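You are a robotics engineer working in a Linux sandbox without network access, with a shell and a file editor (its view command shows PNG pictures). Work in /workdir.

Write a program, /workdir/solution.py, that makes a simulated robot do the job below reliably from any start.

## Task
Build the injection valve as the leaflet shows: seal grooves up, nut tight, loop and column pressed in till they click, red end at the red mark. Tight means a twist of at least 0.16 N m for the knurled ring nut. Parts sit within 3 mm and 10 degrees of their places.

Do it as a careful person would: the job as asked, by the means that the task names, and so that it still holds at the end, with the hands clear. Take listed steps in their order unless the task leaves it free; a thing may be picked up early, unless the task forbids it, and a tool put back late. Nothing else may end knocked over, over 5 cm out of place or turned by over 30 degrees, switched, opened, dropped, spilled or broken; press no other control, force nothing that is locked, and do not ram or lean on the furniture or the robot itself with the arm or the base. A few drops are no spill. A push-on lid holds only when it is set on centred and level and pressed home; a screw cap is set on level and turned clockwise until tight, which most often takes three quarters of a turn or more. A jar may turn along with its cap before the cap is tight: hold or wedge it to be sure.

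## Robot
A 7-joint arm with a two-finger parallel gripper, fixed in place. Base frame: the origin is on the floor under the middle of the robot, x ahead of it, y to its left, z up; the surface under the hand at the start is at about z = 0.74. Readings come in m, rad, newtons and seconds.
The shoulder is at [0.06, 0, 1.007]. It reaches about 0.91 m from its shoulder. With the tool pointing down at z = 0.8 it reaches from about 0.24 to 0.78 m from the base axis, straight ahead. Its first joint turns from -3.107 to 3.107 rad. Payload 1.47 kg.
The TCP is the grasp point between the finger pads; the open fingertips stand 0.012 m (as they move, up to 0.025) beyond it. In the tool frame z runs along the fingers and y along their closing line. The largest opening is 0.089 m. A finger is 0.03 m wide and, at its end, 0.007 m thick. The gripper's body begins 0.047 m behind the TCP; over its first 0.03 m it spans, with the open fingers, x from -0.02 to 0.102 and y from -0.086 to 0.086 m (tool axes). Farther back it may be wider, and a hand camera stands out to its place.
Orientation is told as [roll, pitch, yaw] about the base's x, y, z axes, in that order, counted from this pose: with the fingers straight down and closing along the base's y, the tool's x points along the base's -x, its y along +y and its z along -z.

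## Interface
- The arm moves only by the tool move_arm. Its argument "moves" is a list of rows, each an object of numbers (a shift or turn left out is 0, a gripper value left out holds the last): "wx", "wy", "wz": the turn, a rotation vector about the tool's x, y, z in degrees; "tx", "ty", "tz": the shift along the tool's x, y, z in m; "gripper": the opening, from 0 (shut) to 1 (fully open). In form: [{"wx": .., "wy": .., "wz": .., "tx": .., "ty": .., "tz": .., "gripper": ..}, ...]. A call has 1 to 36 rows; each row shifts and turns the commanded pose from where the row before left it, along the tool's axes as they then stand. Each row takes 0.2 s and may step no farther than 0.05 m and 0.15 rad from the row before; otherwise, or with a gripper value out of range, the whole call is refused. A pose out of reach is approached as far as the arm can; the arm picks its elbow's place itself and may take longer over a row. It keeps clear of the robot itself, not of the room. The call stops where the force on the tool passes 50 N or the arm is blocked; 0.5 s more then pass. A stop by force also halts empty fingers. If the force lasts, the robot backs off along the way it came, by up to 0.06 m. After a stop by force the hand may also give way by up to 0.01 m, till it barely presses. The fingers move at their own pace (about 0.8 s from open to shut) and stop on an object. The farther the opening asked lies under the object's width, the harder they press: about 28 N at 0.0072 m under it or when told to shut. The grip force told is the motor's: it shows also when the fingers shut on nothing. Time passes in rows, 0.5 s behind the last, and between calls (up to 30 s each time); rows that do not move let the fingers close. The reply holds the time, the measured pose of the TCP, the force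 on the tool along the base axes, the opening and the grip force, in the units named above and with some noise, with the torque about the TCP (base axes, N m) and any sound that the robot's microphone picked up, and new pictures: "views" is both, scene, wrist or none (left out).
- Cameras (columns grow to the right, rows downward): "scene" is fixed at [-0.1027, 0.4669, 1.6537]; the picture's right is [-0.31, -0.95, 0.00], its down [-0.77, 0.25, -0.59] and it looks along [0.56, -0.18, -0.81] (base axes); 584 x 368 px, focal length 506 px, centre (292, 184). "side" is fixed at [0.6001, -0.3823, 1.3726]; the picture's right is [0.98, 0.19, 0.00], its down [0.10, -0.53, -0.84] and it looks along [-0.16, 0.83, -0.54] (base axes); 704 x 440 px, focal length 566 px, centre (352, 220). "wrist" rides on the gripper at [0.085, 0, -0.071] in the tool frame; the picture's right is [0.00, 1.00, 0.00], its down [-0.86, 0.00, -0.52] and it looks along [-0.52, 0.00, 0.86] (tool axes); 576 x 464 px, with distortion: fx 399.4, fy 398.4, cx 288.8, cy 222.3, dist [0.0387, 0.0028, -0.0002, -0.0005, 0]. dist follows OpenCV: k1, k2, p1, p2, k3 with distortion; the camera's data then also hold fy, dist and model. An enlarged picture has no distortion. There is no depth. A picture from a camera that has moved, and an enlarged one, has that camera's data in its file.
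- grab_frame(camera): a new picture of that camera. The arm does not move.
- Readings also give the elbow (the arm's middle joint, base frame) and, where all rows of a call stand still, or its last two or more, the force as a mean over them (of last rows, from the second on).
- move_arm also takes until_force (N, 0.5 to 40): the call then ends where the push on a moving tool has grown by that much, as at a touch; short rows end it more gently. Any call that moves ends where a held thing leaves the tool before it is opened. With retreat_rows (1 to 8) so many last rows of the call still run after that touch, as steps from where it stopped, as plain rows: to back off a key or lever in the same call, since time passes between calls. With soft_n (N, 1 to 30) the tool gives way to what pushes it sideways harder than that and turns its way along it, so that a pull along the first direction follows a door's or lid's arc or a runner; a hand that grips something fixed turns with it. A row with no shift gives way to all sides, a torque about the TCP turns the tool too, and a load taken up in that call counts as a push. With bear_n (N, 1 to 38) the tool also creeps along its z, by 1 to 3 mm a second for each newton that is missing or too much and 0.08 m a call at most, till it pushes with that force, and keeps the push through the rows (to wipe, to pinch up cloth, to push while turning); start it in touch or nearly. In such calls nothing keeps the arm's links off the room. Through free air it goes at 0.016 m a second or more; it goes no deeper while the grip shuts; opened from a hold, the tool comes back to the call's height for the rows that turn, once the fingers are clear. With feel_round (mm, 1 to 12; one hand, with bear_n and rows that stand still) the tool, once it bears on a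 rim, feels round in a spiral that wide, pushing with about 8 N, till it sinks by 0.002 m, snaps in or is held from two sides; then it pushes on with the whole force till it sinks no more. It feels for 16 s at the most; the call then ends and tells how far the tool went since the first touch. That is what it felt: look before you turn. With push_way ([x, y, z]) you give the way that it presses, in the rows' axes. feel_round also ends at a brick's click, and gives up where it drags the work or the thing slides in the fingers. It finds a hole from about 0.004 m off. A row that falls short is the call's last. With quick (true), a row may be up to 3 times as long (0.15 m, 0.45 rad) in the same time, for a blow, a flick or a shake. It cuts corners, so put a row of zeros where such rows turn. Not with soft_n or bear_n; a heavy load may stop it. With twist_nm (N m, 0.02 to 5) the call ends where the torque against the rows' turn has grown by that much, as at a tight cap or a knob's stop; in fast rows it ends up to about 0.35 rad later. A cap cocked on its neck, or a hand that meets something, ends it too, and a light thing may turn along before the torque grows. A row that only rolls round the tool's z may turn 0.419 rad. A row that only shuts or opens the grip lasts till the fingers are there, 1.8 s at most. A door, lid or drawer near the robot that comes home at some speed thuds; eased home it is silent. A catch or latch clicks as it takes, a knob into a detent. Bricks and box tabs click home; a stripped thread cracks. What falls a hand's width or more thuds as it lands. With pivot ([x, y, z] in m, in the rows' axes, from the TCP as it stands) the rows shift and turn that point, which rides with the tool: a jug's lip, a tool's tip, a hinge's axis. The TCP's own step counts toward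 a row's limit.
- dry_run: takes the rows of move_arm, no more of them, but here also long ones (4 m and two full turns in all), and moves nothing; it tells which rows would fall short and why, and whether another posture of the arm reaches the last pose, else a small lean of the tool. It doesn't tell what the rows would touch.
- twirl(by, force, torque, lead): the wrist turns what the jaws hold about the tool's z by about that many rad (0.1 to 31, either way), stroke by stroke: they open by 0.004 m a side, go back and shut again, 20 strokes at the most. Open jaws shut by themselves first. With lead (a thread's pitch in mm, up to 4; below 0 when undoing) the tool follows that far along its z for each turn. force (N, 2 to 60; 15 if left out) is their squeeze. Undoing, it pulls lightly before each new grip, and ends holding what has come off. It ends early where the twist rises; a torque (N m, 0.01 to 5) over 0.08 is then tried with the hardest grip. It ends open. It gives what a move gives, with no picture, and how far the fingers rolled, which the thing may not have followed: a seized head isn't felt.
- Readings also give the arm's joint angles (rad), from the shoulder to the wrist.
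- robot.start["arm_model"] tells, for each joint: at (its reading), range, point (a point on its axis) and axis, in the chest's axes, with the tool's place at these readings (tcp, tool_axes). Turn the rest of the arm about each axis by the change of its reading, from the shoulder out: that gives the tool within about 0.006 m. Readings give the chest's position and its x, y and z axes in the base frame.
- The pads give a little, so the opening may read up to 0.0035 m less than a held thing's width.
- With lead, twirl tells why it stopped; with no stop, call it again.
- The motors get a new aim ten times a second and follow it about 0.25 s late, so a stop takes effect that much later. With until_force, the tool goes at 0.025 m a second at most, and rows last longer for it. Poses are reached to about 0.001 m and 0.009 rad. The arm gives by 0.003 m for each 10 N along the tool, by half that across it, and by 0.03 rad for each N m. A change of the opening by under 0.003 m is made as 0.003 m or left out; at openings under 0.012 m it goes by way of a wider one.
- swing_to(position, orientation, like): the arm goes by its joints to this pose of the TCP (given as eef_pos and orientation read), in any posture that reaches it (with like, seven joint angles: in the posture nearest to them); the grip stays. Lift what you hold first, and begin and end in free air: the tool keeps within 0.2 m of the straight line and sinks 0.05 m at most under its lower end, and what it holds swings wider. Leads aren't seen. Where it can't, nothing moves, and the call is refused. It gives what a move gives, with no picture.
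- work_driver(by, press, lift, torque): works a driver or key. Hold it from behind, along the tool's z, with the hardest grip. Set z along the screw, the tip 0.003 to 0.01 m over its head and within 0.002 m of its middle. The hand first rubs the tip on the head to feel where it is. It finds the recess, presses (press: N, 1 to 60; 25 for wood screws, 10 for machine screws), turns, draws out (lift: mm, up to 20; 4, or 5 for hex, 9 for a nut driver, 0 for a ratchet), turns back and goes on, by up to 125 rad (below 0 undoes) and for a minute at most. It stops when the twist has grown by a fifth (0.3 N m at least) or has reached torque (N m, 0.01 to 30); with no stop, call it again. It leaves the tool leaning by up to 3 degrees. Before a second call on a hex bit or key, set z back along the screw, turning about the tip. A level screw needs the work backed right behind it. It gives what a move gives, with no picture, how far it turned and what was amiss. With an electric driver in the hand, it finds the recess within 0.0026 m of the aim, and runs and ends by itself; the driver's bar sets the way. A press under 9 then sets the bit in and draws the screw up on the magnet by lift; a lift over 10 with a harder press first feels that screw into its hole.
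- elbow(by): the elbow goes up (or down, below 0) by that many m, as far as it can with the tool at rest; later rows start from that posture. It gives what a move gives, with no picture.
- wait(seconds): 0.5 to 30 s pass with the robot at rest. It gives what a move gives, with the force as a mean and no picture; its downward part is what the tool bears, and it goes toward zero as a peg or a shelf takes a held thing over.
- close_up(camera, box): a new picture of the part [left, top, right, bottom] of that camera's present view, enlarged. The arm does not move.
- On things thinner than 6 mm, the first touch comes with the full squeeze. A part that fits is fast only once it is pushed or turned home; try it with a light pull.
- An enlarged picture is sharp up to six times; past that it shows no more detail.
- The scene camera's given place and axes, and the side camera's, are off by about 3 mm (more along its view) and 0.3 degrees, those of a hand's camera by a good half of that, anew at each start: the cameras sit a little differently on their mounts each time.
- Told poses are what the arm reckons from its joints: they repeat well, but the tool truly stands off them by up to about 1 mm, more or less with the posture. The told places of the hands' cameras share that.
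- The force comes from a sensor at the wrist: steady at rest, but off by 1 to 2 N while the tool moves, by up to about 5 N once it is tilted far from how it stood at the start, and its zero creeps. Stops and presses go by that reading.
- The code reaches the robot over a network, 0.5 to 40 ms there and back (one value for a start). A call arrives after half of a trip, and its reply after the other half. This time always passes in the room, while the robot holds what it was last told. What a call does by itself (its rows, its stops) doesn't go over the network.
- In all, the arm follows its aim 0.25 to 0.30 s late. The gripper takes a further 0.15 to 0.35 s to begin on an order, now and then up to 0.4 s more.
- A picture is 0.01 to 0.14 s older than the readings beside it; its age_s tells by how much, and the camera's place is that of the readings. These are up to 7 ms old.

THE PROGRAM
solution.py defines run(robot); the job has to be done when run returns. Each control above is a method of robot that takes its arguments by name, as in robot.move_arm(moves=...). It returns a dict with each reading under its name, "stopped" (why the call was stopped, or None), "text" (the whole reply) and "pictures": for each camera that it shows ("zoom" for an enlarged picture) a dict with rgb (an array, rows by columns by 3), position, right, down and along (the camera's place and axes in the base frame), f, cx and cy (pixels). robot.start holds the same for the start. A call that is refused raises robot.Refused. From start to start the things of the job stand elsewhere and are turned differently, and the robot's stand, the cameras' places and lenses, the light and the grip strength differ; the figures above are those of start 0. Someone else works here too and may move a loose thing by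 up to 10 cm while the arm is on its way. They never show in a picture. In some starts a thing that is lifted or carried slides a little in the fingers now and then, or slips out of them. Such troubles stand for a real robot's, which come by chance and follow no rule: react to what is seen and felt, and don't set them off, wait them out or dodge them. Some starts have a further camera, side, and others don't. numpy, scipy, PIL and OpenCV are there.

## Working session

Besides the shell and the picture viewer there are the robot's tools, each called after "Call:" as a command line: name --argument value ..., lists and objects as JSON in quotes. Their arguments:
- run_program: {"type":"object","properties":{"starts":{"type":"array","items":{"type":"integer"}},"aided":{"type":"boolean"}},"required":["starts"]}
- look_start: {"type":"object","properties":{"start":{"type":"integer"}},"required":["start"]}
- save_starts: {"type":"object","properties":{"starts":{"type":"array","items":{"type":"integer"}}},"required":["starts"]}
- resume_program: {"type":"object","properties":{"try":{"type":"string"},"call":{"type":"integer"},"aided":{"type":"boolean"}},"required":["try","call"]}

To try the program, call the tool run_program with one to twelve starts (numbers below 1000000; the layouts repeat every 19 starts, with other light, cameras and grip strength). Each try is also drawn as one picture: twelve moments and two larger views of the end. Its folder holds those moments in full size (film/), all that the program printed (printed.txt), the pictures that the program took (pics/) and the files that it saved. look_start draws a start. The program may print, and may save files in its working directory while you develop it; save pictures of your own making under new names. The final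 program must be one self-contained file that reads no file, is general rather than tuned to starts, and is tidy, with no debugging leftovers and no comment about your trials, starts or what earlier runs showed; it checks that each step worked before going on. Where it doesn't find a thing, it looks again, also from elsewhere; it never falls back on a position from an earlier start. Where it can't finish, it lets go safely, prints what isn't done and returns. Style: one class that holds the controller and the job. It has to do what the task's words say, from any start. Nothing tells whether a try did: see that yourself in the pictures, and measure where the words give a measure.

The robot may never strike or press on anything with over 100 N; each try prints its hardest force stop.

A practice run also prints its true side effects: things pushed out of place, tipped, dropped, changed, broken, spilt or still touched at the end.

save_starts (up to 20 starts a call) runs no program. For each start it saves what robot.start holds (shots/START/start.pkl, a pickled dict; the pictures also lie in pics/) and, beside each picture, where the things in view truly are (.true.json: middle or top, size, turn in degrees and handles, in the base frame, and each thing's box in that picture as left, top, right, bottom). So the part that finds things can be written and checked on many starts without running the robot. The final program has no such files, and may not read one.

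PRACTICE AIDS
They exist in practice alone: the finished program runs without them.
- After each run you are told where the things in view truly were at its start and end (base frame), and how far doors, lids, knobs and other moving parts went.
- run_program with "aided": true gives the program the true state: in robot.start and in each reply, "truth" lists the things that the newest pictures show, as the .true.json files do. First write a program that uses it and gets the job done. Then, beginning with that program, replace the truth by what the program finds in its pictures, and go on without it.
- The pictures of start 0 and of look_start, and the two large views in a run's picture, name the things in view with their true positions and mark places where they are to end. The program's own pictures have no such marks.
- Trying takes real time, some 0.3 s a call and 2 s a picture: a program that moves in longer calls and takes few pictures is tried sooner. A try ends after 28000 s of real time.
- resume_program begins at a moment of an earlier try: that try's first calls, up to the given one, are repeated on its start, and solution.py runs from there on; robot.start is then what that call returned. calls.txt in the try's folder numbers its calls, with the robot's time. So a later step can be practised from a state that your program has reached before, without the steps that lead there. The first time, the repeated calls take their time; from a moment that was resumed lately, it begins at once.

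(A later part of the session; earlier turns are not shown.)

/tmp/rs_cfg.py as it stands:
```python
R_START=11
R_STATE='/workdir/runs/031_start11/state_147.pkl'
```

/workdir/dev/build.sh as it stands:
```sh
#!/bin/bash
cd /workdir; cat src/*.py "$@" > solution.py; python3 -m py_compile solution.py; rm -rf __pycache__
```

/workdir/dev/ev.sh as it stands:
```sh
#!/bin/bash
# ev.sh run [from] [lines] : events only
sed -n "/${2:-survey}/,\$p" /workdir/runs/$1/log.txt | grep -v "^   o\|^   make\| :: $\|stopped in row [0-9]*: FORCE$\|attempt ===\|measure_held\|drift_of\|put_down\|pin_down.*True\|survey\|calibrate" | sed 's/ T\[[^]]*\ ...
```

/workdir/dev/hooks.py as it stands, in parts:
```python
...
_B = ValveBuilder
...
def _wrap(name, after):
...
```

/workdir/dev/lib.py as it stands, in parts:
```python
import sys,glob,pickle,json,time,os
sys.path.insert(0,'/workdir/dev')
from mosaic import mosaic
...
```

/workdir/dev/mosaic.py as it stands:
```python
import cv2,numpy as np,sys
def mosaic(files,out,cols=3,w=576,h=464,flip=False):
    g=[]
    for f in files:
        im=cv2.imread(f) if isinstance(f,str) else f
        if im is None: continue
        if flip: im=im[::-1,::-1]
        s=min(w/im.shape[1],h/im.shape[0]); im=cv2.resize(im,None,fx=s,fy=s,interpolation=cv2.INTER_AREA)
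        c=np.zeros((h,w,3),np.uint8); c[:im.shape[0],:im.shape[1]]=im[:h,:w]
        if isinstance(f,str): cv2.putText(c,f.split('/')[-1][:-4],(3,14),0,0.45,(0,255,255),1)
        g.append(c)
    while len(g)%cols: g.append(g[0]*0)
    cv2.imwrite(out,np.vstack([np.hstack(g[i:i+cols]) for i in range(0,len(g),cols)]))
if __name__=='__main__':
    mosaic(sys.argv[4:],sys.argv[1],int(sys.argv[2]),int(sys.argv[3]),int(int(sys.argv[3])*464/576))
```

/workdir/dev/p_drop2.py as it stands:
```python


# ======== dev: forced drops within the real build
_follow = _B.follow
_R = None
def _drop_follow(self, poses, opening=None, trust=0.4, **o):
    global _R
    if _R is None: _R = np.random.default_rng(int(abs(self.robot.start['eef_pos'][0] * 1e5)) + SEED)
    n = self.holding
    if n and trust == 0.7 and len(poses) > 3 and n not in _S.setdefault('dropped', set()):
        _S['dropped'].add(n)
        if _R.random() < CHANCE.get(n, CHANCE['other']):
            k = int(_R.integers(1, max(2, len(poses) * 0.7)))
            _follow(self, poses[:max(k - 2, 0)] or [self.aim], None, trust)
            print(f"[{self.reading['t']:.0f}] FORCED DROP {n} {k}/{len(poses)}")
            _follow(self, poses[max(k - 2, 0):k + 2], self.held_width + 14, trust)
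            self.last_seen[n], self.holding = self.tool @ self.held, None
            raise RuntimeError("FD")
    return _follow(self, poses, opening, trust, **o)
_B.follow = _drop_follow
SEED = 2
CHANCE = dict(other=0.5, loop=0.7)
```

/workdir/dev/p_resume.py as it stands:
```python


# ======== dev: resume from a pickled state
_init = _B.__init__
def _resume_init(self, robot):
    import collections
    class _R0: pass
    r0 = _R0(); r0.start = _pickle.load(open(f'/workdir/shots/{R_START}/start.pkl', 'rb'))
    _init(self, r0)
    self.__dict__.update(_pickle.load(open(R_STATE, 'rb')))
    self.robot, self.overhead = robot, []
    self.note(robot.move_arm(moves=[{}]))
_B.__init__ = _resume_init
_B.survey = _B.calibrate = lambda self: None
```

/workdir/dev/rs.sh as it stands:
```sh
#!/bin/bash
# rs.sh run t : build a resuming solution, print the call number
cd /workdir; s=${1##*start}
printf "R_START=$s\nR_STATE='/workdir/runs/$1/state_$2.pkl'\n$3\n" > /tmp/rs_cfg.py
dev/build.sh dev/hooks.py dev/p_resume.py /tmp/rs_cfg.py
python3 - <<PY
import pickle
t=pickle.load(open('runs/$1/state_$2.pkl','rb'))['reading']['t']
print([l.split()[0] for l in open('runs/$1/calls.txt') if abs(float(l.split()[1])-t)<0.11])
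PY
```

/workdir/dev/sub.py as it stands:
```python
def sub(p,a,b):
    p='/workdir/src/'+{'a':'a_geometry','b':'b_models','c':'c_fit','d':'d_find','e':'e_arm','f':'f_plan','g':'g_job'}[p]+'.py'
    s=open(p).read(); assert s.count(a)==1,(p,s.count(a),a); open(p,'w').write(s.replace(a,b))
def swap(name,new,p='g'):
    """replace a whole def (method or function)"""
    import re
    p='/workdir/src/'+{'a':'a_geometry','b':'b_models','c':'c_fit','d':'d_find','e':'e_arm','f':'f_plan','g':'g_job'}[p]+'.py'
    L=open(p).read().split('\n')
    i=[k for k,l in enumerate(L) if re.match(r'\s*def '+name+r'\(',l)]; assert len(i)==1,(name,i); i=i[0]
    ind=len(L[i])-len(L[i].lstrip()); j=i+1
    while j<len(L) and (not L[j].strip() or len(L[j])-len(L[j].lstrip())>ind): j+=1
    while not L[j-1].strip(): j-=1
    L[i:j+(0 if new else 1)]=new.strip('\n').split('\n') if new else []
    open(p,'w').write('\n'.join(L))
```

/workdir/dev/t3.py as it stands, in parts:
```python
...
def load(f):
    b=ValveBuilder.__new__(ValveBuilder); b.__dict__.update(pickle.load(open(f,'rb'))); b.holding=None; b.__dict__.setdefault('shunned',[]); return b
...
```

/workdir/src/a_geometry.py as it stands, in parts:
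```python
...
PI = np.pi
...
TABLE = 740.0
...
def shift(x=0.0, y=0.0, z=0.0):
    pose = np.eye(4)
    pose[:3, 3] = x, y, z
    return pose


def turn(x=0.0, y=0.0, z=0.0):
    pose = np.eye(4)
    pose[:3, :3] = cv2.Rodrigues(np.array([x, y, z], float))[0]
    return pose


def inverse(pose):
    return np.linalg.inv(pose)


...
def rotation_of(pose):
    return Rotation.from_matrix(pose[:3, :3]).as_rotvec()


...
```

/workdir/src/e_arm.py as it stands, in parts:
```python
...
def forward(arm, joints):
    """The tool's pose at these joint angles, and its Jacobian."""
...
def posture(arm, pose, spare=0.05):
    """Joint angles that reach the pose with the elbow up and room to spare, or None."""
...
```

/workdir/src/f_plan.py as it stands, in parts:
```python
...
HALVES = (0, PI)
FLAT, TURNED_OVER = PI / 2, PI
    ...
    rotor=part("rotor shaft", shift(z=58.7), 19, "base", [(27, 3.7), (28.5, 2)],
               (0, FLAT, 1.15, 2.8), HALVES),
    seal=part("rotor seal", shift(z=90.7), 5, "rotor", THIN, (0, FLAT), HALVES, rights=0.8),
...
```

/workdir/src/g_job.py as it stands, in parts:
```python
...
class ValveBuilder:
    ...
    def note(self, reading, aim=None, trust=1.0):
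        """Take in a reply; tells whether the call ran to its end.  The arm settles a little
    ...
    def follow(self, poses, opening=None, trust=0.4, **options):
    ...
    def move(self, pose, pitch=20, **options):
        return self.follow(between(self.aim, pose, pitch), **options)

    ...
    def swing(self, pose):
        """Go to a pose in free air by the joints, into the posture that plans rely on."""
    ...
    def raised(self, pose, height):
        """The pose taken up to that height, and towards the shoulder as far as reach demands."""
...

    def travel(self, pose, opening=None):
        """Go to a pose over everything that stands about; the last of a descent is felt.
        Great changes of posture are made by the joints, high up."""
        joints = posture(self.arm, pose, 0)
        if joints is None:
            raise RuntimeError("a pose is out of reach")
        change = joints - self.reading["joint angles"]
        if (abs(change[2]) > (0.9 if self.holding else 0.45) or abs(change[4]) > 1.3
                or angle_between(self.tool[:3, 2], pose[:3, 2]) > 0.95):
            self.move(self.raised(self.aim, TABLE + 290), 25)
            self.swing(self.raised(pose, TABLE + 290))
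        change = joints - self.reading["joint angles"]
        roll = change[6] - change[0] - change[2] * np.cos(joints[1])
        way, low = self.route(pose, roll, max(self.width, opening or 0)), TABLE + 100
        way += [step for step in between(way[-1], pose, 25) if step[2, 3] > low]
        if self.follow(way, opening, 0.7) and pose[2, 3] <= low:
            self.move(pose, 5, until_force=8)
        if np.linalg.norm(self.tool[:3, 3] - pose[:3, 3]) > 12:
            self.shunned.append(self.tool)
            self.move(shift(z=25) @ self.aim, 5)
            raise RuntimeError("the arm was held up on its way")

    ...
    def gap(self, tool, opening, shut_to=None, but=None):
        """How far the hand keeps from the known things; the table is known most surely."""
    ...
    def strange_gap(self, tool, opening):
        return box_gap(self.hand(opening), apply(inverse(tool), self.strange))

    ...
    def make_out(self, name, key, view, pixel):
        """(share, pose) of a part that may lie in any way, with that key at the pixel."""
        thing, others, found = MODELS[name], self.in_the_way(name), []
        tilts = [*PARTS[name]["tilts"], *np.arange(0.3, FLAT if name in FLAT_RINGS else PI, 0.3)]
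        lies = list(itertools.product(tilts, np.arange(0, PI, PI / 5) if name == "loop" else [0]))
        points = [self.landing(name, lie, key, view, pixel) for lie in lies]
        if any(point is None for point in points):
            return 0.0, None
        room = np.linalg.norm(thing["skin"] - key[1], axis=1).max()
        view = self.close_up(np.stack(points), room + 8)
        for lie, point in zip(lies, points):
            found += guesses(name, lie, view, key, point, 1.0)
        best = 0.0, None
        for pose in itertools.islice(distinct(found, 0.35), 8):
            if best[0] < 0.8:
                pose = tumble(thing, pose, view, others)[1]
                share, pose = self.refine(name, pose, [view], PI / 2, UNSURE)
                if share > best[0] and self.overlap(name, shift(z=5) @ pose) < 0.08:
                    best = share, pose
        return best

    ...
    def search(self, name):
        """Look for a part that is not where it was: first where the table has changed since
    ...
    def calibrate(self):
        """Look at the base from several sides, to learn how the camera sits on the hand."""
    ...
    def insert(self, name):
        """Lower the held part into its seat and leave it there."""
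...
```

```bash
cd /workdir && dev/ev.sh 034_start8 "install rotor: it slipped" 200 | sed '/inspect rotor/q' | grep -v "w0.0" | awk '/pin_down/{ if ($0 ~ /ERR\[ *-?[0-9]{2,}/) next } {print}' | cut -c1-120 | head -70; echo; dev/ev.sh 034_start1 "FORCED DROP stator" 200 | grep -v "w0.0\|pin_down\|inspect" | cut -c1-120 | head -30
```

```text
install rotor: it slipped out of the fingers
[152] pin_down rotor 0.17 ERR[2.2 0.5 3.3] true y20.0 t58
[162] pin_down rotor 0.78 ERR[ 0.4 -0. -0.3] true y20.0 t58
[162 cpu8] search rotor [582.6 6.7 741. ] y19.9 t58.4 up0.5 ERR[ 0.4 -0. -0.3] true y20.0 t58
[162 cpu9] grip rotor DETOUR [585.5 -41. 740. ] y-4.4 t0.0 tilt -24>34
[211] pin_down rotor 0.33 ERR[-1.5 0.2 16.2] true y-5.0 t0
[212] pin_down rotor 0.55 ERR[ 0.3 -0.4 -0.2] true y-5.0 t0
[212 cpu5] search rotor [585.3 -40.4 740.3] y-4.9 t0.0 up1.0 ERR[ 0.3 -0.4 -0.2] true y-5.0 t0
[212 cpu3] grip rotor direct tilt 0>0
install rotor: it slipped out of the fingers
[340] pin_down rotor 0.43 ERR[ 7.6 -12.2 8.5] true y-60.0 t58
install rotor: it was not found
[485] pin_down rotor 0.70 ERR[ 0.5 0.1 -0.8] true y-60.0 t58
[485 cpu42] search rotor [ 816.5 -130.3 740.5] y120.2 t58.3 up0.5 ERR[ 0.5 0.1 -0.8] true y-60.0 t58
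[485 cpu1] grip rotor DETOUR [585.5 -41. 754.5] y-117.4 t90.0 tilt -32>-0
install rotor: it slipped out of the fingers
[515] pin_down rotor 0.66 ERR[ 0.3 0.1 -0.6] true y162.0 t156
[515 cpu2] search rotor [ 832. -194. 774.3] y166.9 t23.9 up-0.9 ERR[ 0.3 0.1 -0.6] true y162.0 t156
[515 cpu8] grip rotor NONE
[538] shove rotor [ 823. -181.5 832.4] y-24.6 t34.5
[553] pin_down rotor 0.68 ERR[-0. -0.2 -0.2] true y151.0 t156
[553 cpu8] search rotor [ 797.4 -175.9 774.7] y159.3 t24.2 up-0.9 ERR[-0. -0.2 -0.2] true y151.0 t156
[553 cpu8] grip rotor NONE
[576] shove rotor [ 773.3 -163.6 860.3] y-22.7 t17.3
[587] pin_down rotor 0.72 ERR[0.4 0.3 0.1] true y155.0 t156
[587 cpu3] search rotor [ 802.1 -175.4 775. ] y157.2 t24.0 up-0.9 ERR[0.4 0.3 0.1] true y155.0 t156
[587 cpu8] grip rotor NONE
[612] shove rotor [ 798.1 -158.6 828.1] y-90.4 t17.3
[631] pin_down rotor 0.72 ERR[ 0.4 -0.2 0.2] true y147.0 t156
[635 cpu8] search rotor [ 803.4 -135.7 775. ] y150.0 t24.3 up-0.9 ERR[ 0.4 -0.2 0.2] true y147.0 t156
[635 cpu9] grip rotor NONE
[661] shove rotor [ 754.8 -113.2 858.3] y-23.2 t17.1
[676] pin_down rotor 0.59 ERR[ 0.2 -0.1 -0. ] true y147.0 t156
[681 cpu8] search rotor [ 803.1 -135.3 774.9] y154.0 t24.0 up-0.9 ERR[ 0.2 -0.1 -0. ] true y147.0 t156
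[681 cpu8] grip rotor NONE
[707] shove rotor [ 798.1 -130. 829.8] y45.9 t17.0
[721] pin_down rotor 0.78 ERR[0.2 0.1 0.1] true y147.0 t156
[721 cpu5] search rotor [ 775.1 -165.3 775. ] y148.4 t24.2 up-0.9 ERR[0.2 0.1 0.1] true y147.0 t156
[721 cpu9] grip rotor NONE
[745] shove rotor [ 768. -145.4 858.4] y-90.6 t17.0
[757] pin_down rotor 0.74 ERR[ 0.7 0.3 -0. ] true y145.0 t156
[757 cpu2] search rotor [ 780.5 -152.9 774.8] y145.8 t24.1 up-0.9 ERR[ 0.7 0.3 -0. ] true y145.0 t156
[757 cpu9] grip rotor NONE
[782] shove rotor [ 774. -102.9 857.2] y-90.6 t17.2
install rotor: it could not be brought into a fit position
[795] pin_down rotor 0.59 ERR[ 1.2 -0.2 -0.3] true y141.0 t156
[795 cpu5] search rotor [ 804.1 -121.4 774.6] y-39.3 t24.3 up-0.9 ERR[ 1.2 -0.2 -0.3] true y141.0 t156
[795 cpu3] grip rotor DETOUR [585.5 -41. 754.5] y-117.4 t90.0 tilt 40>-26
[839] pin_down rotor 0.62 ERR[0.6 0.1 0. ] true y63.0 t90
[839 cpu3] search rotor [585. -42.4 755. ] y-117.4 t90.0 up0.0 ERR[0.6 0.1 0. ] true y63.0 t90
[839 cpu3] grip rotor DETOUR [585.5 -41. 740. ] y-65.5 t0.0 tilt 48>-42
[886] pin_down rotor 0.55 ERR[0.1 0.2 0.4] true y115.0 t0
[887] pin_down rotor 0.27 ERR[-1.3 0.8 16.9] true y115.0 t0
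[887 cpu4] search rotor [586.1 -40.8 740.9] y114.6 t0.0 up1.0 ERR[0.1 0.2 0.4] true y115.0 t0
[887 cpu1] grip rotor direct tilt 0>-0
[920] inspect rotor [ 0.2 -0.24 0.01] ERR[ 1. -0.1 -0.9] true y89.0 t0

[219] FORCED DROP stator 1/21
install stator: FD
[278 cpu15] search stator [779.3 41.4 740.7] y130.3 t0.0 up1.0 ERR[ 2.3 -1.6 0.7] true y-50.0 t0
[278] grip stator direct tilt 8>8
[302 cpu7] search stator [765. -36.3 740.6] y127.6 t0.0 up1.0 ERR[ 2. -2.3 0.6] true y-52.0 t0
[302] grip stator direct tilt -0>-0
[331] grip nut direct tilt -0>0
[444] F[ 0.2 -0.6 -0.1] w69.3 tool [559.9 304.3 851.6] y-118.2 t1.0 :: fingers rolled: 12.008 | strokes: 5
[482] F[ 0.2 -0.5 0. ] w68.9 tool [559.8 304.3 849.9] y-89.5 t0.6 :: fingers rolled: 6.109 | strokes: 4 | stopped: the t
[484] F[-1.3 -0.5 1.1] w55.6 tool [560. 304.3 850. ] y-91.0 t0.7 :: stopped in row 3: the torque grew by the amount aske
[487] grip loop direct tilt 0>-0
[499] FORCED DROP loop 5/11
[501] F[ 0.1 -0.6 0. ] w47.9 part [ 22.1 68.5 136. ] y2.2 t0.1 :: heard: thud
install loop: FD
[509 cpu3] search loop [707.7 286.1 769. ] y-154.8 t90.0 up0.0 ERR[ 1.6 -1. 0. ] true y25.0 t89
[509 cpu5] grip loop NONE
[529] shove loop [690.8 323.1 850.9] y112.7 t0.1
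[555 cpu6] search loop [711.8 335.4 759.7] y109.5 t43.9 up0.7 ERR[-6.8 4.9 25.8] true y92.0 t86
[555] grip loop direct tilt 33>-24
[591 cpu8] search loop [710.9 316.3 746.6] y-90.6 t17.4 up1.0 ERR[-6.3 3.9 20. ] true y92.0 t86
[591] grip loop direct tilt 8>-9
[630 cpu7] search loop [711.2 278.6 758.4] y92.5 t87.1 up-0.1 ERR[ 1.9 -2.7 0.9] true y92.0 t86
[630] grip loop NONE
[646] shove loop [710.8 297.2 854.1] y134.1 t17.1
[658 cpu3] search loop [727.7 280.5 745.2] y172.0 t90.0 up0.0 ERR[ 1. -2. 0.2] true y172.0 t91
[658 cpu1] grip loop NONE
[676] shove loop [743.7 271.3 832.9] y112.5 t17.0
[685] search loop [745.3 244.5 745.2] y172.7 t90.0 up-0.0 ERR[ 1.2 -1. 0.2] true y173.0 t91
[685] grip loop DETOUR [529.1 65.1 745. ] y-59.2 t90.0 tilt -24>-24
[722] search loop [529.6 65. 744.6] y-58.8 t90.0 up-0.0 ERR[ 0.3 -0.9 -0.4] true y-58.0 t91
```

```bash
cd /workdir && awk '/^\[212 cpu3\]/{f=1} f{print} /^\[340\]/{exit}' runs/034_start8/log.txt | grep -v "w28\|w0.0" | cut -c1-100 | awk '{ if ($1 ~ /^o/) { if ($3>0.35 || $5 ~ /^\[ *8[0-9][0-9]/ || $6 ~ /^8[0-9][0-9]/) print } else print }' | head -30; awk '$2>225 && $2<345 && $4=="grab_frame"' runs/034_start8/calls.txt | tr '\n' ';'; ls runs/034_start8/pics | sed -n '1,6p'
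```

```text
[212 cpu3] choose_grip rotor direct tilt 0>0 open 39 held [-0.   0.  51.2] y-75.0 t0.0
   o92 rotor 0.94 n181 [585.3 -40.4 739.9] y-4.9 t0.0 d[-0.   0.3 -0.4]
install rotor: it slipped out of the fingers
[228 cpu26] attempt === ('rotor',) False
   o93 rotor 0.36 n67 [720.3 297.6 793.6] y-88.3 t58.4 d[0.  0.1 0.1]
   o96 rotor 0.40 n75 [ 814.2 -126.2  743.5] y64.1 t69.5 d[ 0.1 -0.2 -1.9]
   o97 rotor 0.41 n77 [ 797.2 -150.2  757.7] y119.6 t87.0 d[0.2 0.4 2.3]
   o98 rotor 0.19 n35 [ 849.6 -140.3  753.8] y-73.1 t87.9 d[-0.1  0.5  0.2]
   o99 rotor 0.31 n28 [ 826.1 -142.1  777.3] y-37.4 t9.3 d[-0.2  0.4  0.4]
   o101 rotor 0.28 n37 [ 818.5 -146.6  775.4] y67.0 t18.2 d[-0.1 -0.3 -0.1]
   o102 rotor 0.40 n70 [ 845.6 -126.6  752.8] y-57.4 t86.4 d[ 0.2 -0.4 -0.1]
   o103 rotor 0.25 n34 [ 834.7 -152.3  777.5] y-114.1 t21.1 d[0.2 0.3 2.1]
   o108 rotor 0.46 n80 [737.4 -38.  762. ] y-147.5 t89.8 d[0.5 0.1 5.4]
   o109 rotor 0.36 n61 [701.6  15.1 757.4] y32.4 t89.8 d[-0.7 -0.4  0.5]
   o110 rotor 0.36 n60 [732.4 -35.1 753.5] y-147.7 t89.7 d[ 0.4  0.1 -1. ]
   o120 rotor 0.46 n38 [637.9 203.9 776.7] y151.9 t6.0 d[-0.1  0.  -0.3]
   o129 rotor 0.37 n68 [714.3 306.  777.7] y105.0 t84.8 d[-0.3  0.7  0.5]
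   o130 rotor 0.38 n70 [725.5 319.9 778.9] y-68.7 t89.1 d[-0.1  0.5  0.2]
   o132 rotor 0.51 n91 [527.  211.2 788.1] y-83.1 t67.9 d[ 0.9  0.1 -1.7]
   o135 rotor 0.48 n84 [527.5 216.  787. ] y-81.9 t67.7 d[ 0.5 -0.3 -1.4]
   o139 rotor 0.49 n92 [524.6 167.3 794. ] y-71.4 t67.8 d[0.1 0.2 0.2]
   o143 rotor 0.38 n65 [523.  123.1 799.1] y-52.6 t67.7 d[ 0.1 -0.2  0.9]
   o147 rotor 0.38 n69 [201.5 212.4 761.2] y119.7 t76.6 d[ 0.4 -1.3 -0.1]
[274] pin_down rotor 0.00 ERR[-306.1  350.4   15.3] true y-60.0 t58
[275] pin_down rotor 0.00 ERR[-306.8  302.9   16.9] true y-60.0 t58
   o161 rotor 0.45 n85 [503.9 408.8 763.5] y178.2 t85.9 d[-0.1  0.3  5.1]
   o163 rotor 0.44 n82 [492.5 462.2 755.5] y-3.0 t84.6 d[1.9 0.7 5.1]
   o165 rotor 0.41 n55 [496.5 437.1 770.2] y-156.3 t35.8 d[-0.2 -0.3 -3.3]
   o184 rotor 0.42 n72 [544.9 133.5 797.1] y-7.9 t82.7 d[ 0.2 -0.2  0.3]
   o188 rotor 0.43 n74 [544.5 151.8 796.4] y-42.0 t83.6 d[ 0.   1.  -0.7]
163 233.2 s grab_frame;166 236.9 s grab_frame;173 248.2 s grab_frame;176 254.7 s grab_frame;182 261.1 s grab_frame;194 279.0 s grab_frame;198 284.3 s grab_frame;200 288.8 s grab_frame;205 297.2 s grab_frame;208 300.5 s grab_frame;217 314.8 s grab_frame;000_scene.json
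000_scene.png
000_side.json
000_side.png
000_wrist.json
000_wrist.png
```

```bash
cd /workdir && ls runs/034_start8/pics | grep "^1[6-8]" | tr '\n' ' '; python3 dev/mosaic.py /tmp/m.png 3 420 runs/034_start8/o096_rotor.jpg runs/034_start8/o097_rotor.jpg runs/034_start8/o108_rotor.jpg runs/034_start8/pics/163_wrist.png runs/034_start8/pics/166_wrist.png runs/034_start8/pics/173_wrist.png
```

```text
160_zoom.json 160_zoom.png 168_wrist.json 168_wrist.png 169_zoom.json 169_zoom.png 170_zoom.json 170_zoom.png 171_zoom.json 171_zoom.png 172_zoom.json 172_zoom.png 173_zoom.json 173_zoom.png 175_zoom.json 175_zoom.png 177_zoom.json 177_zoom.png 181_zoom.json 181_zoom.png [ WARN:0@0.022] global loadsave.cpp:275 findDecoder imread_('runs/034_start8/pics/163_wrist.png'): can't open/read file: check file path/integrity
[ WARN:0@0.023] global loadsave.cpp:275 findDecoder imread_('runs/034_start8/pics/166_wrist.png'): can't open/read file: check file path/integrity
[ WARN:0@0.023] global loadsave.cpp:275 findDecoder imread_('runs/034_start8/pics/173_wrist.png'): can't open/read file: check file path/integrity
```

View /tmp/m.png

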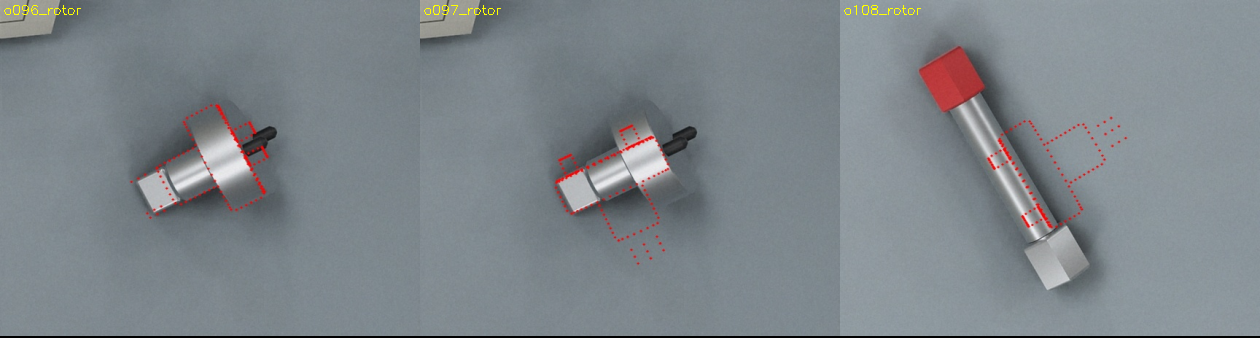

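```bash
cd /workdir && cat > /tmp/e12.py <<'EOF'
import sys; sys.path.insert(0,'/workdir/dev')
from sub import *
sub('f','(0, FLAT, 1.15, 2.8), HALVES)','(0, FLAT, 1.02, 2.72), HALVES)')
sub('g','''        lies = list(itertools.product(tilts, np.arange(0, PI, PI / 5) if name == "loop" else [0]))
''','''        rolls = dict(loop=5, rotor=2).get(name, 1)
        lies = list(itertools.product(tilts, np.arange(rolls) * PI / rolls))
''')
EOF
python3 /tmp/e12.py; dev/rs.sh 034_start8 228
```

```text
['160']
```

Call:
resume_program --try "034_start8" --call 160 --aided true

```text
start 8: the program ran to its end; ended at 978 s after 457 calls; force stops 0; side effects: none; picture: runs/035_start8/film.png
truly, at the start (base frame, m): thrust bearing middle [0.688, 0.056, 0.744], turned -109.0 degrees; rotor shaft middle [0.59, 0.01, 0.759], turned 18.0 degrees; rotor seal middle [0.603, 0.317, 0.744], turned -166.0 degrees; stator ring middle [0.42, 0.24, 0.753], turned -139.0 degrees; stator middle [0.645, 0.216, 0.751], turned -101.0 degrees; waste vial middle [0.455, 0.039, 0.764], turned -64.0 degrees; knurled ring nut middle [0.446, -0.078, 0.765], turned -21.0 degrees; sample loop middle [0.741, 0.259, 0.788], turned -69.0 degrees; trap column middle [0.723, -0.006, 0.747], turned -147.0 degrees; valve parts stand middle [0.732, 0.282, 0.752], turned -69.0 degrees
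truly, at the end (base frame, m): thrust bearing middle [0.56, 0.205, 0.817], turned -73.0 degrees; rotor shaft middle [0.807, -0.59, 0.751], turned 92.0 degrees; rotor seal middle [0.603, 0.317, 0.744], turned -166.0 degrees; stator ring middle [0.42, 0.24, 0.753], turned -139.0 degrees; stator middle [0.645, 0.216, 0.751], turned -101.0 degrees; waste vial middle [0.455, 0.039, 0.764], turned -64.0 degrees; knurled ring nut middle [0.446, -0.078, 0.765], turned -21.0 degrees; sample loop middle [0.741, 0.259, 0.788], turned -69.0 degrees; trap column middle [0.723, -0.006, 0.747], turned -147.0 degrees; valve leaflet middle [0.928, 0.12, 0.873], turned -82.0 degrees; blue fraction tube middle [0.637, -0.166, 0.789], turned -90.0 degrees; vacuum gauge middle [0.681, -0.21, 0.788], turned -90.0 degrees; blue sorbent cartridge middle [0.593, -0.166, 0.777], turned -90.0 degrees; red fraction tube middle [0.637, -0.21, 0.789], turned -90.0 degrees; yellow stopcock middle [0.544, -0.166, 0.775], turned -90.0 degrees; yellow sorbent cartridge middle [0.593, -0.21, 0.777], turned -90.0 degrees
install rotor: it slipped out of the fingers | install rotor: it slipped out of the fingers | install rotor: it was not found | install rotor: it was not found | install rotor: it was not found | install rotor: it was not found | install rotor: it was not found | Not fitted: rotor shaft, rotor seal, stator ring, stator, ring nut, sample loop, trap column, waste vial
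```

```bash
cd /workdir && dev/ev.sh 035_start8 "pin_down" 200 | sed '/inspect rotor/q' | grep -v "w0.0" | cut -c1-120 | head -30; du -sh runs; df -h /workdir | tail -1
```

```text
[279] pin_down rotor 0.61 ERR[ 0.7 0.2 -0.7] true y-60.0 t58
[279 cpu37] search rotor [ 816.7 -130.2 740.6] y120.2 t58.4 up0.5 ERR[ 0.7 0.2 -0.7] true y-60.0 t58
[279 cpu1] grip rotor DETOUR [585.5 -41. 754.5] y-117.4 t90.0 tilt -32>-0
install rotor: it slipped out of the fingers
[308] pin_down rotor 0.60 ERR[0.7 0.3 0.1] true y87.0 t156
[308 cpu3] search rotor [ 850.2 -184.1 775. ] y-94.2 t24.2 up-0.9 ERR[0.7 0.3 0.1] true y87.0 t156
[308 cpu3] grip rotor DETOUR [585.5 -41. 754.5] y-117.4 t90.0 tilt 40>-26
install rotor: it slipped out of the fingers
[347] pin_down rotor 0.00 ERR[-122.6 329.2 -10.9] true y92.0 t58
[366] pin_down rotor 0.26 ERR[-211.8 106.7 0. ] true y92.0 t58
[368] pin_down rotor 0.22 ERR[-161.7 246.3 13.5] true y92.0 t58
[393] pin_down rotor 0.29 ERR[-228.7 99.7 8.3] true y92.0 t58
[395] pin_down rotor 0.00 ERR[-139. 96.3 -14.2] true y92.0 t58
install rotor: it was not found
[493] pin_down rotor 0.27 ERR[-212.3 105.2 -1.7] true y92.0 t58
[518] pin_down rotor 0.29 ERR[-229.3 97.3 6.5] true y92.0 t58
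[520] pin_down rotor 0.00 ERR[-139.4 91. -17.8] true y92.0 t58
install rotor: it was not found
[603] pin_down rotor 0.27 ERR[-120.2 343.5 2.1] true y92.0 t58
[640] pin_down rotor 0.29 ERR[-226.9 101.1 15.2] true y92.0 t58
[643] pin_down rotor 0.00 ERR[-139.4 90.2 -18.1] true y92.0 t58
install rotor: it was not found
[728] pin_down rotor 0.00 ERR[-123.1 327.6 -12.5] true y92.0 t58
[744] pin_down rotor 0.27 ERR[-211.5 106.2 1. ] true y92.0 t58
[748] pin_down rotor 0.27 ERR[-171.3 257.2 17.9] true y92.0 t58
[776] pin_down rotor 0.30 ERR[-226.5 102.6 17. ] true y92.0 t58
[778] pin_down rotor 0.30 ERR[-221.9 230.4 29.3] true y92.0 t58
install rotor: it was not found
[880] pin_down rotor 0.30 ERR[-232.6 219.5 26.4] true y92.0 t58
[911] pin_down rotor 0.32 ERR[-229.6 95.6 5.5] true y92.0 t58
9.5G	runs
/dev/vda        252G   12G   71G  14% /
```

```bash
cd /workdir && grep -B4 "it slipped" runs/035_start8/log.txt runs/034_start8/log.txt -h | grep -v "^   o" | cut -c1-200; grep -n "move_arm" runs/035_start8/calls.txt | sed -n '1,3p'; ls runs/035_start8 | grep -v "^o\|^state"
```

```text
[279 cpu1] choose_grip rotor DETOUR [585.5 -41.  754.5] y-117.4 t90.0 tilt -32>-0 open 39 held [27.   0.  20.8] y177.3 t89.6
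[293]  F[ 0.  -0.3 -0.8] T[0.04, 0.0, 0.02] w28.7 part [334.3 257.1   9.8] y-149.5 t58.4 :: 
install rotor: it slipped out of the fingers
--
[308 cpu3] choose_grip rotor DETOUR [585.5 -41.  754.5] y-117.4 t90.0 tilt 40>-26 open 39 held [16.6  0.  10.3] y90.0 t64.1
[324]  F[ 0.2 -0.3 -0.8] T[0.02, 0.02, 0.04] w28.7 part [388.3 290.7  44.3] y-1.6 t24.3 :: 
install rotor: it slipped out of the fingers
--
[127 cpu3] attempt === ('bearing',) True
[127 cpu2] choose_grip rotor direct tilt -0>-0 open 39 held [ 0.   0.  51.2] y-75.0 t0.0
[141]  F[ 0.4  0.  -0.3] T[-0.01, 0.07, 0.0] w28.7 part [194.4  29.7   9.4] y107.6 t0.1 :: 
install rotor: it slipped out of the fingers
--
[212 cpu5] search rotor [585.3 -40.4 740.3] y-4.9 t0.0 up1.0 ERR[ 0.3 -0.4 -0.2] true y-5.0 t0
[212 cpu3] choose_grip rotor direct tilt 0>0 open 39 held [-0.   0.  51.2] y-75.0 t0.0
[226]  F[ 0.1 -0.5 -0.8] T[0.07, 0.02, 0.0] w28.7 part [245.4  24.7   9.6] y85.2 t0.0 :: 
install rotor: it slipped out of the fingers
--
[485 cpu1] choose_grip rotor DETOUR [585.5 -41.  754.5] y-117.4 t90.0 tilt -32>-0 open 39 held [27.   0.  20.9] y153.5 t89.7
[500]  F[-0.1 -0.1 -0.5] T[0.02, -0.01, 0.04] w28.7 part [334.3 257.1  10.4] y-149.8 t58.3 :: 
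install rotor: it slipped out of the fingers
11:11 6.8 s move_arm
13:13 8.6 s move_arm
20:20 13.8 s move_arm
calls.txt
film
film.png
log.txt
pics
printed.txt
solution.py
```

```bash
cd /workdir && cat > /tmp/st.py <<'EOF'
import glob,re,collections
C=collections.Counter();S=collections.Counter();per={}
for f in sorted(glob.glob('runs/0[23]*/log.txt')):
    L=[l for l in open(f) if not l.startswith('   o')]
    name=None;seq=''
    for i,l in enumerate(L):
        m=re.search(r'choose_grip (\w+) (direct|DETOUR)',l)
        if m and i+1<len(L):
            nxt=[x for x in L[i+1:i+4] if ' part ' in x]
            if nxt: name=m.group(1); C[name]+=1; seq+=name[0:2]+' '
        if 'slipped out' in l: S[name]+=1; seq=seq[:-1]+'! '
        if l.strip().endswith('FD'): seq=seq[:-1]+'f '
    if '!' in seq: print(f.split('/')[1],seq)
print({k:(S[k],C[k]) for k in C})
EOF
python3 /tmp/st.py
```

```text
022_start11 be ro se! se se se se ri st! st nu lo co vi 
022_start8 be ro se! se ri st nu lo co! co vi 
023_start18 be ro se ri st! 
024_start13 st st nu nu lo lo se se co! 
026_start10 ! be ro se ri st nu lo lo 
026_start13 be ro se ri! ri ri ri st nu! nu lo co vi 
026_start18 be ro se ri! ri st! st nu lo co vi 
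026_start3 be be! ro ro se ri st nu nu lo co vi 
027_start10 be ro se ri! ri st nu lo co! co! co vi 
027_start13 be! be ro se ri st nu lo co vi 
028_start0 bef be ro! ro! ro ro ro sef se se se ri st nu lof lo! lo! lo lo 
028_start11 bef be rof ro se! se rif ri! ri stf st nuf 
030_start10 be ro ro! ro ro ro se ri! ri! ri st! st nu lo co vi 
030_start13 be ro ro se ri ri! ri st nu lo co vi 
030_start18 be ro se! se ri st! st nu lo co vi 
031_start0 be! be rof ro ro sef se! se ri st nu lof lo lo co vi 
033_start11 ro ro ro se ri st nu lo co! co vi 
034_start3 be ro! ro ro sef se rif ri! ri st nu lof lo co! co vif vi 
034_start6 bef be ro se ri stf st nu lof lo co! co vi 
034_start8 bef be ro! ro ro! ro! ro ro ro sef se ri stf st nu lo co vi 
035_start8 ro! ro! 
{'bearing': (3, 55), 'rotor': (9, 85), 'seal': (5, 61), 'ring': (8, 71), 'stator': (5, 58), 'nut': (1, 56), 'loop': (2, 73), 'column': (7, 55), 'vial': (0, 48)}
```

```bash
cd /workdir && cat > /tmp/e13.py <<'EOF'
import sys; sys.path.insert(0,'/workdir/dev')
from sub import *
swap('between','''
def between(start, end, pitch):
    """Poses from the start (left out) to the end, in steps that the arm accepts."""
    way, twist = (end - start)[:3, 3], rotation_of(inverse(start) @ end)
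    count = 1 + int(max(np.linalg.norm(way) / pitch, np.linalg.norm(twist) / 0.14))
    return [shift(*k * way) @ start @ turn(*k * twist) for k in np.arange(1, count + 1) / count]
''','e')
swap('route','''
    def route(self, pose, joints, opening):
        """The way up and across to over the pose that clears everything, as low as that allows.
        The tool turns on it as it would if the joints went evenly to their new angles."""
        pitch, lowest, room = (25, TABLE + 50, 18) if self.holding else (40, TABLE + 100, 7)
        now = np.array(self.reading["joint angles"])
        count = 1 + int(max(np.linalg.norm((pose - self.aim)[:2, 3]) / (0.9 * pitch),
                            np.linalg.norm(joints - now) / 0.13))
        shares = np.linspace(0, 1, 2 * count + 1)[1:]
        across = np.stack([forward(self.arm, now + k * (joints - now))[0] for k in shares])
        across[-1] = pose
        best, least = None, np.inf
        for height in np.arange(max(min(self.tool[2, 3], pose[2, 3]), lowest), TABLE + 520, 15):
            if height / 30 > least:
                break
            top, over = self.raised(self.aim, height), self.raised(pose, height)
            across[:, :3, 3] = top[:3, 3] + np.outer(shares, (over - top)[:3, 3])
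            cost = height / 30
            for step in across[::-1]:
                if cost < least:
                    cost = max(cost, height / 30 + 30 * (room - self.gap(step, opening)),
                               height / 30 + room + 3 - self.strange_gap(step, opening))
            if cost < least:
                least, best = cost, [top, *across[1::2].copy()]
        return between(self.aim, best[0], 25) + [
            step for a, b in zip(best, best[1:]) for step in between(a, b, pitch)]
''')
swap('travel','''
    def travel(self, pose, opening=None):
        """Go to a pose over everything that stands about; the last of a descent is felt.
        An arm that has strayed from its usual posture is first swung back into it, high up."""
        joints, now = posture(self.arm, pose, 0), self.reading["joint angles"]
        if joints is None:
            raise RuntimeError("a pose is out of reach")
        if abs(now[2]) > (1.0 if self.holding else 0.45) or abs(now[4]) > 2.4:
            self.move(self.raised(self.aim, TABLE + 290), 25)
            self.swing(self.raised(pose, TABLE + 290))
        way, low = self.route(pose, joints, max(self.width, opening or 0)), TABLE + 100
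        way += [step for step in between(way[-1], pose, 25) if step[2, 3] > low]
        if self.follow(way, opening, 0.7) and pose[2, 3] <= low:
            self.move(pose, 5, until_force=8)
        if np.linalg.norm(self.tool[:3, 3] - pose[:3, 3]) > 12:
            self.shunned.append(self.tool)
            self.move(shift(z=25) @ self.aim, 5)
            raise RuntimeError("the arm was held up on its way")
''')
EOF
python3 /tmp/e13.py; grep -n "between(" src/*.py | cut -c1-130; cat >> dev/hooks.py <<'EOF'
_wrap('swing', lambda s, o, p: f"{o} j{np.round(s.reading['joint angles'],1)}" if len(s.overhead) else None)
def _keep(s, o):
    _pickle.dump([{k: (v[k].astype(np.float16) if k == 'tone' else v[k]) for k in ('camera', 'told', 'f', 'centre', 'size', 'station', 'tone')} for v in s.overhead], open('overhead.pkl', 'wb'))
_wrap('calibrate', _keep)
_B.calibrate.__name__ = 'calibrate'
EOF
python3 - <<'EOF'
p='/workdir/dev/p_resume.py'; s=open(p).read()
s=s.replace("    self.note(robot","""    import os
    f = os.path.dirname(R_STATE) + '/overhead.pkl'
    if os.path.exists(f): self.overhead = [dict(v, tone=v['tone'].astype(np.float32)) for v in _pickle.load(open(f, 'rb'))]
    self.note(robot""")
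open(p,'w').write(s)
EOF
rm -rf runs/00[2-9]* runs/01[0-57-9]* runs/02[0-5]*; dev/rs.sh 031_start11 147
```

```text
src/a_geometry.py:48:def angle_between(a, b):
src/d_find.py:76:    tilt, hinge = angle_between(axis, UP), np.cross(UP, axis)
src/e_arm.py:62:def between(start, end, pitch):
src/g_job.py:77:        return self.follow(between(self.aim, pose, pitch), **options)
src/g_job.py:127:        return between(self.aim, best[0], 25) + [
src/g_job.py:128:            step for a, b in zip(best, best[1:]) for step in between(a, b, pitch)]
src/g_job.py:140:        way += [step for step in between(way[-1], pose, 25) if step[2, 3] > low]
src/g_job.py:707:        angle = angle_between(pose[:3, 2], seat[:3, 2])
src/g_job.py:709:            angle = max(angle, abs(wrap(angle_between(pose[:3, 0], seat[:3, 0]), PI)))
['120']
```

Call:
resume_program --try "031_start11" --call 120 --aided true

```text
start 11: the program ran to its end; ended at 1127 s after 509 calls; force stops 0; side effects: none; picture: runs/036_start11/film.png
truly, at the start (base frame, m): thrust bearing middle [0.451, 0.272, 0.744], turned 88.0 degrees; rotor shaft middle [0.725, 0.309, 0.759], turned 16.0 degrees; rotor seal middle [0.372, 0.049, 0.744], turned 25.0 degrees; stator ring middle [0.357, 0.179, 0.753], turned 11.0 degrees; stator middle [0.547, 0.055, 0.751], turned -45.0 degrees; waste vial middle [0.538, 0.388, 0.764], turned -63.0 degrees; knurled ring nut middle [0.74, 0.053, 0.765], turned 31.0 degrees; sample loop middle [0.386, 0.248, 0.788], turned -3.0 degrees; trap column middle [0.606, 0.292, 0.747], turned 82.0 degrees; valve parts stand middle [0.362, 0.25, 0.752], turned -3.0 degrees
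truly, at the end (base frame, m): thrust bearing middle [0.495, 0.16, 0.817], turned 116.0 degrees; rotor seal middle [0.495, 0.16, 0.835], turned -1.0 degrees; stator ring middle [0.495, 0.161, 0.826], turned 0.0 degrees; stator middle [0.494, 0.16, 0.85], turned 0.0 degrees; waste vial middle [0.538, 0.388, 0.764], turned -63.0 degrees; knurled ring nut middle [0.493, 0.278, 0.765], turned -81.0 degrees; sample loop middle [0.386, 0.248, 0.788], turned -3.0 degrees; trap column middle [0.606, 0.292, 0.747], turned 82.0 degrees; valve parts stand middle [0.362, 0.25, 0.752], turned -3.0 degrees; valve leaflet middle [0.534, 0.544, 0.873], turned -5.0 degrees; blue fraction tube middle [0.866, 0.237, 0.789], turned 0.0 degrees; blue sorbent cartridge middle [0.866, 0.193, 0.777], turned 0.0 degrees
install nut: it slipped out of the fingers | install nut: it doesn't go in | install nut: it doesn't go in | install nut: it doesn't go in | install nut: it doesn't go in | install nut: it doesn't go in | install nut: it doesn't go in | Not fitted: ring nut, sample loop, trap column, waste vial
```

```bash
cd /workdir && dev/ev.sh 036_start11 "pin_down" 200 | grep -v "w0.0\|pin_down\|inspect" | cut -c1-120 | head -20; sed -i 's/^SEED = 2/SEED = 3/' dev/p_drop2.py && dev/build.sh dev/hooks.py dev/p_drop2.py
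```

```text
[171 cpu10] search rotor [733.1 254. 754.7] y67.6 t90.0 up-0.0 ERR[-1.8 2. -0.3] true y68.0 t90
[171] grip rotor DETOUR [475.2 319.1 754.5] y-75.4 t90.0 tilt -16>-16
[184] grip rotor DETOUR [475.2 319.1 754.5] y-75.4 t90.0 tilt -16>-16
[232 cpu7] search rotor [474.7 319.2 754. ] y-75.6 t90.0 up0.0 ERR[-0.2 0.6 0. ] true y-76.0 t90
[232 cpu2] grip rotor direct tilt 58>-34
[271 cpu2] grip seal direct tilt -0>0
[299] grip ring direct tilt -0>-0
[330] grip stator direct tilt -0>0
[354] grip nut direct tilt 0>0
install nut: it slipped out of the fingers
[384 cpu4] search nut [739. 142.2 767.8] y-1.2 t90.0 up-0.0 ERR[-0.5 1.2 -0.2] true y-1.0 t90
[384 cpu1] grip nut direct tilt 56>-34
install nut: it doesn't go in
[522] search nut [492.1 279.3 739.9] y90.0 t0.0 up1.0 ERR[-0.9 0.3 -0.1] true y-88.0 t180
[522] grip nut direct tilt 0>0
install nut: it doesn't go in
[644] search nut [492.2 279.6 740. ] y90.0 t0.0 up1.0
[644] grip nut direct tilt 0>-0
install nut: it doesn't go in
[765] search nut [492.1 279.4 740.1] y90.0 t0.0 up1.0 ERR[-0.9 1.4 0.1] true y-86.0 t180
```

```bash
cd /workdir && awk '/install nut: it slipped/{f=1} f{print} /^\[560/{exit}' runs/036_start11/log.txt | grep "^   o.* nut\|search\|choose\|pin_down\|doesn" | cut -c1-100 | head -40
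```

```text
   o102 nut 0.69 n109 [614.8 276.6 760.2] y-97.6 t71.2 d[-0.9 -0.4 -0.9]
   o103 nut 0.65 n99 [619.2 280.2 767.7] y-93.4 t73.0 d[-0.2 -0.2  0.1]
   o104 nut 0.00 n0 [526.6 229.5 765.8] y160.6 t69.0 d[0. 0. 0.]
   o105 nut 0.53 n68 [611.6 281.1 763.3] y-115.9 t63.5 d[-0.2  0.  -0.6]
   o106 nut 0.62 n63 [612.8 298.2 761.5] y-84.0 t80.1 d[ 0.  -0.8 -2.1]
   o107 nut 0.36 n27 [609.4 321.6 779. ] y-72.3 t76.1 d[-0.6 -0.3  0.8]
   o108 nut 0.85 n172 [713.6 118.6 762.8] y87.7 t82.7 d[ 0.  -0.6 -1.6]
   o109 nut 0.86 n175 [763.2 119.  773. ] y-90.8 t82.6 d[ 0.3 -0.3  0.5]
   o110 nut 0.75 n76 [737.4  93.2 764.3] y-178.9 t78.3 d[-0.1 -0.6  0.7]
   o111 nut 0.75 n155 [738.4 142.3 767.9] y-1.2 t89.8 d[ 0.3  1.5 -4.4]
   o112 nut 0.78 n161 [738.2 142.3 767.7] y-1.1 t89.8 d[ 0.4 -0.2  0.1]
   o113 nut 0.77 n79 [762.  118.5 773.1] y-91.1 t89.5 d[-0.   0.2  0.7]
   o114 nut 0.85 n171 [712.  119.5 773.8] y88.7 t89.5 d[-0.5 -0.2 -0.9]
   o115 nut 0.84 n168 [709.9 118.3 770.7] y89.2 t89.1 d[-1.   1.1 -3.5]
   o116 nut 0.70 n310 [739.  142.2 768.1] y-1.2 t89.8 d[-0.2 -0.3 -0.6]
   o117 nut 0.68 n302 [739.  142.2 767.8] y-1.2 t90.0 d[ 0.  -0.   0.2]
[382] pin_down nut 0.68 ERR[-0.5  1.2 -0.2] true y-1.0 t90
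   o118 nut 0.34 n142 [619.2 271.9 771.7] y-99.7 t70.3 d[-1.4  0.6 -0.1]
   o119 nut 0.15 n64 [620.5 272.7 780.1] y-98.8 t90.0 d[-0.1  1.   0. ]
[384] pin_down nut 0.17 ERR[-143.   160.3   12.1] true y-1.0 t90
[384 cpu4] search nut [739.  142.2 767.8] y-1.2 t90.0 up-0.0 ERR[-0.5  1.2 -0.2] true y-1.0 t90
[384 cpu1] choose_grip nut direct tilt 56>-34 open 65 held [20.1 -0.  41.6] y88.1 t34.0
   o120 nut 0.84 n196 [740.  143.  768.1] y-1.2 t89.4 d[-0.1 -0.1  0.3]
   o121 nut 0.80 n186 [740.  143.  768.1] y-2.0 t90.0 d[ 0.  -0.   0.5]
   o122 nut 0.92 n188 [494.8 162.1 882.2] y-57.0 t1.9 d[0.1 0.3 0.2]
   o124 nut 0.93 n191 [494.7 161.9 881.9] y-57.2 t1.5 d[0.7 0.3 0.4]
   o126 nut 0.91 n93 [495.2 160.8 881.7] y-57.0 t0.2 d[0.6 0.3 0.3]
   o128 nut 0.90 n92 [494.5 162.5 880.7] y-57.1 t0.5 d[ 0.2  0.5 -0.1]
install nut: it doesn't go in
   o130 nut 0.96 n98 [493.  279.5 759.9] y-54.6 t0.5 d[ 0.1 -0.2  0.4]
   o131 nut 0.80 n139 [492.3 279.4 739.9] y90.0 t0.0 d[ 0.1 -0.2 -0.1]
   o132 nut 0.80 n340 [491.9 279.  739.9] y90.0 t0.6 d[-0.1 -0.3  0.1]
   o133 nut 0.77 n329 [492.1 279.3 739.9] y90.0 t0.0 d[ 0.1  0.1 -0.1]
[522] pin_down nut 0.77 ERR[-0.9  0.3 -0.1] true y-88.0 t180
[522] search nut [492.1 279.3 739.9] y90.0 t0.0 up1.0 ERR[-0.9  0.3 -0.1] true y-88.0 t180
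[522] choose_grip nut direct tilt 0>0 open 65 held [-0.   0.  47.8] y-60.0 t0.0
   o134 nut 0.87 n212 [493.1 279.8 740.3] y90.0 t0.0 d[0.3 0.2 0.4]
   o135 nut 0.71 n163 [495.2 161.4 880.9] y90.5 t0.1 d[ 0.4  0.2 -0. ]
   o136 nut 0.70 n162 [495.2 161.4 881. ] y90.5 t0.1 d[-0.1 -0.1  0. ]
   o137 nut 0.63 n144 [495.7 161.7 880.9] y90.6 t3.5 d[-0.3 -0.2  0.2]
```

```bash
cd /workdir/runs/036_start11 && python3 ../../dev/mosaic.py /tmp/m.png 4 330 o112_nut.jpg o120_nut.jpg o121_nut.jpg o122_nut.jpg o131_nut.jpg o134_nut.jpg o135_nut.jpg $(ls o0*nut.jpg | tail -1)
```

```text
ls: cannot access 'o0*nut.jpg': No such file or directory
```

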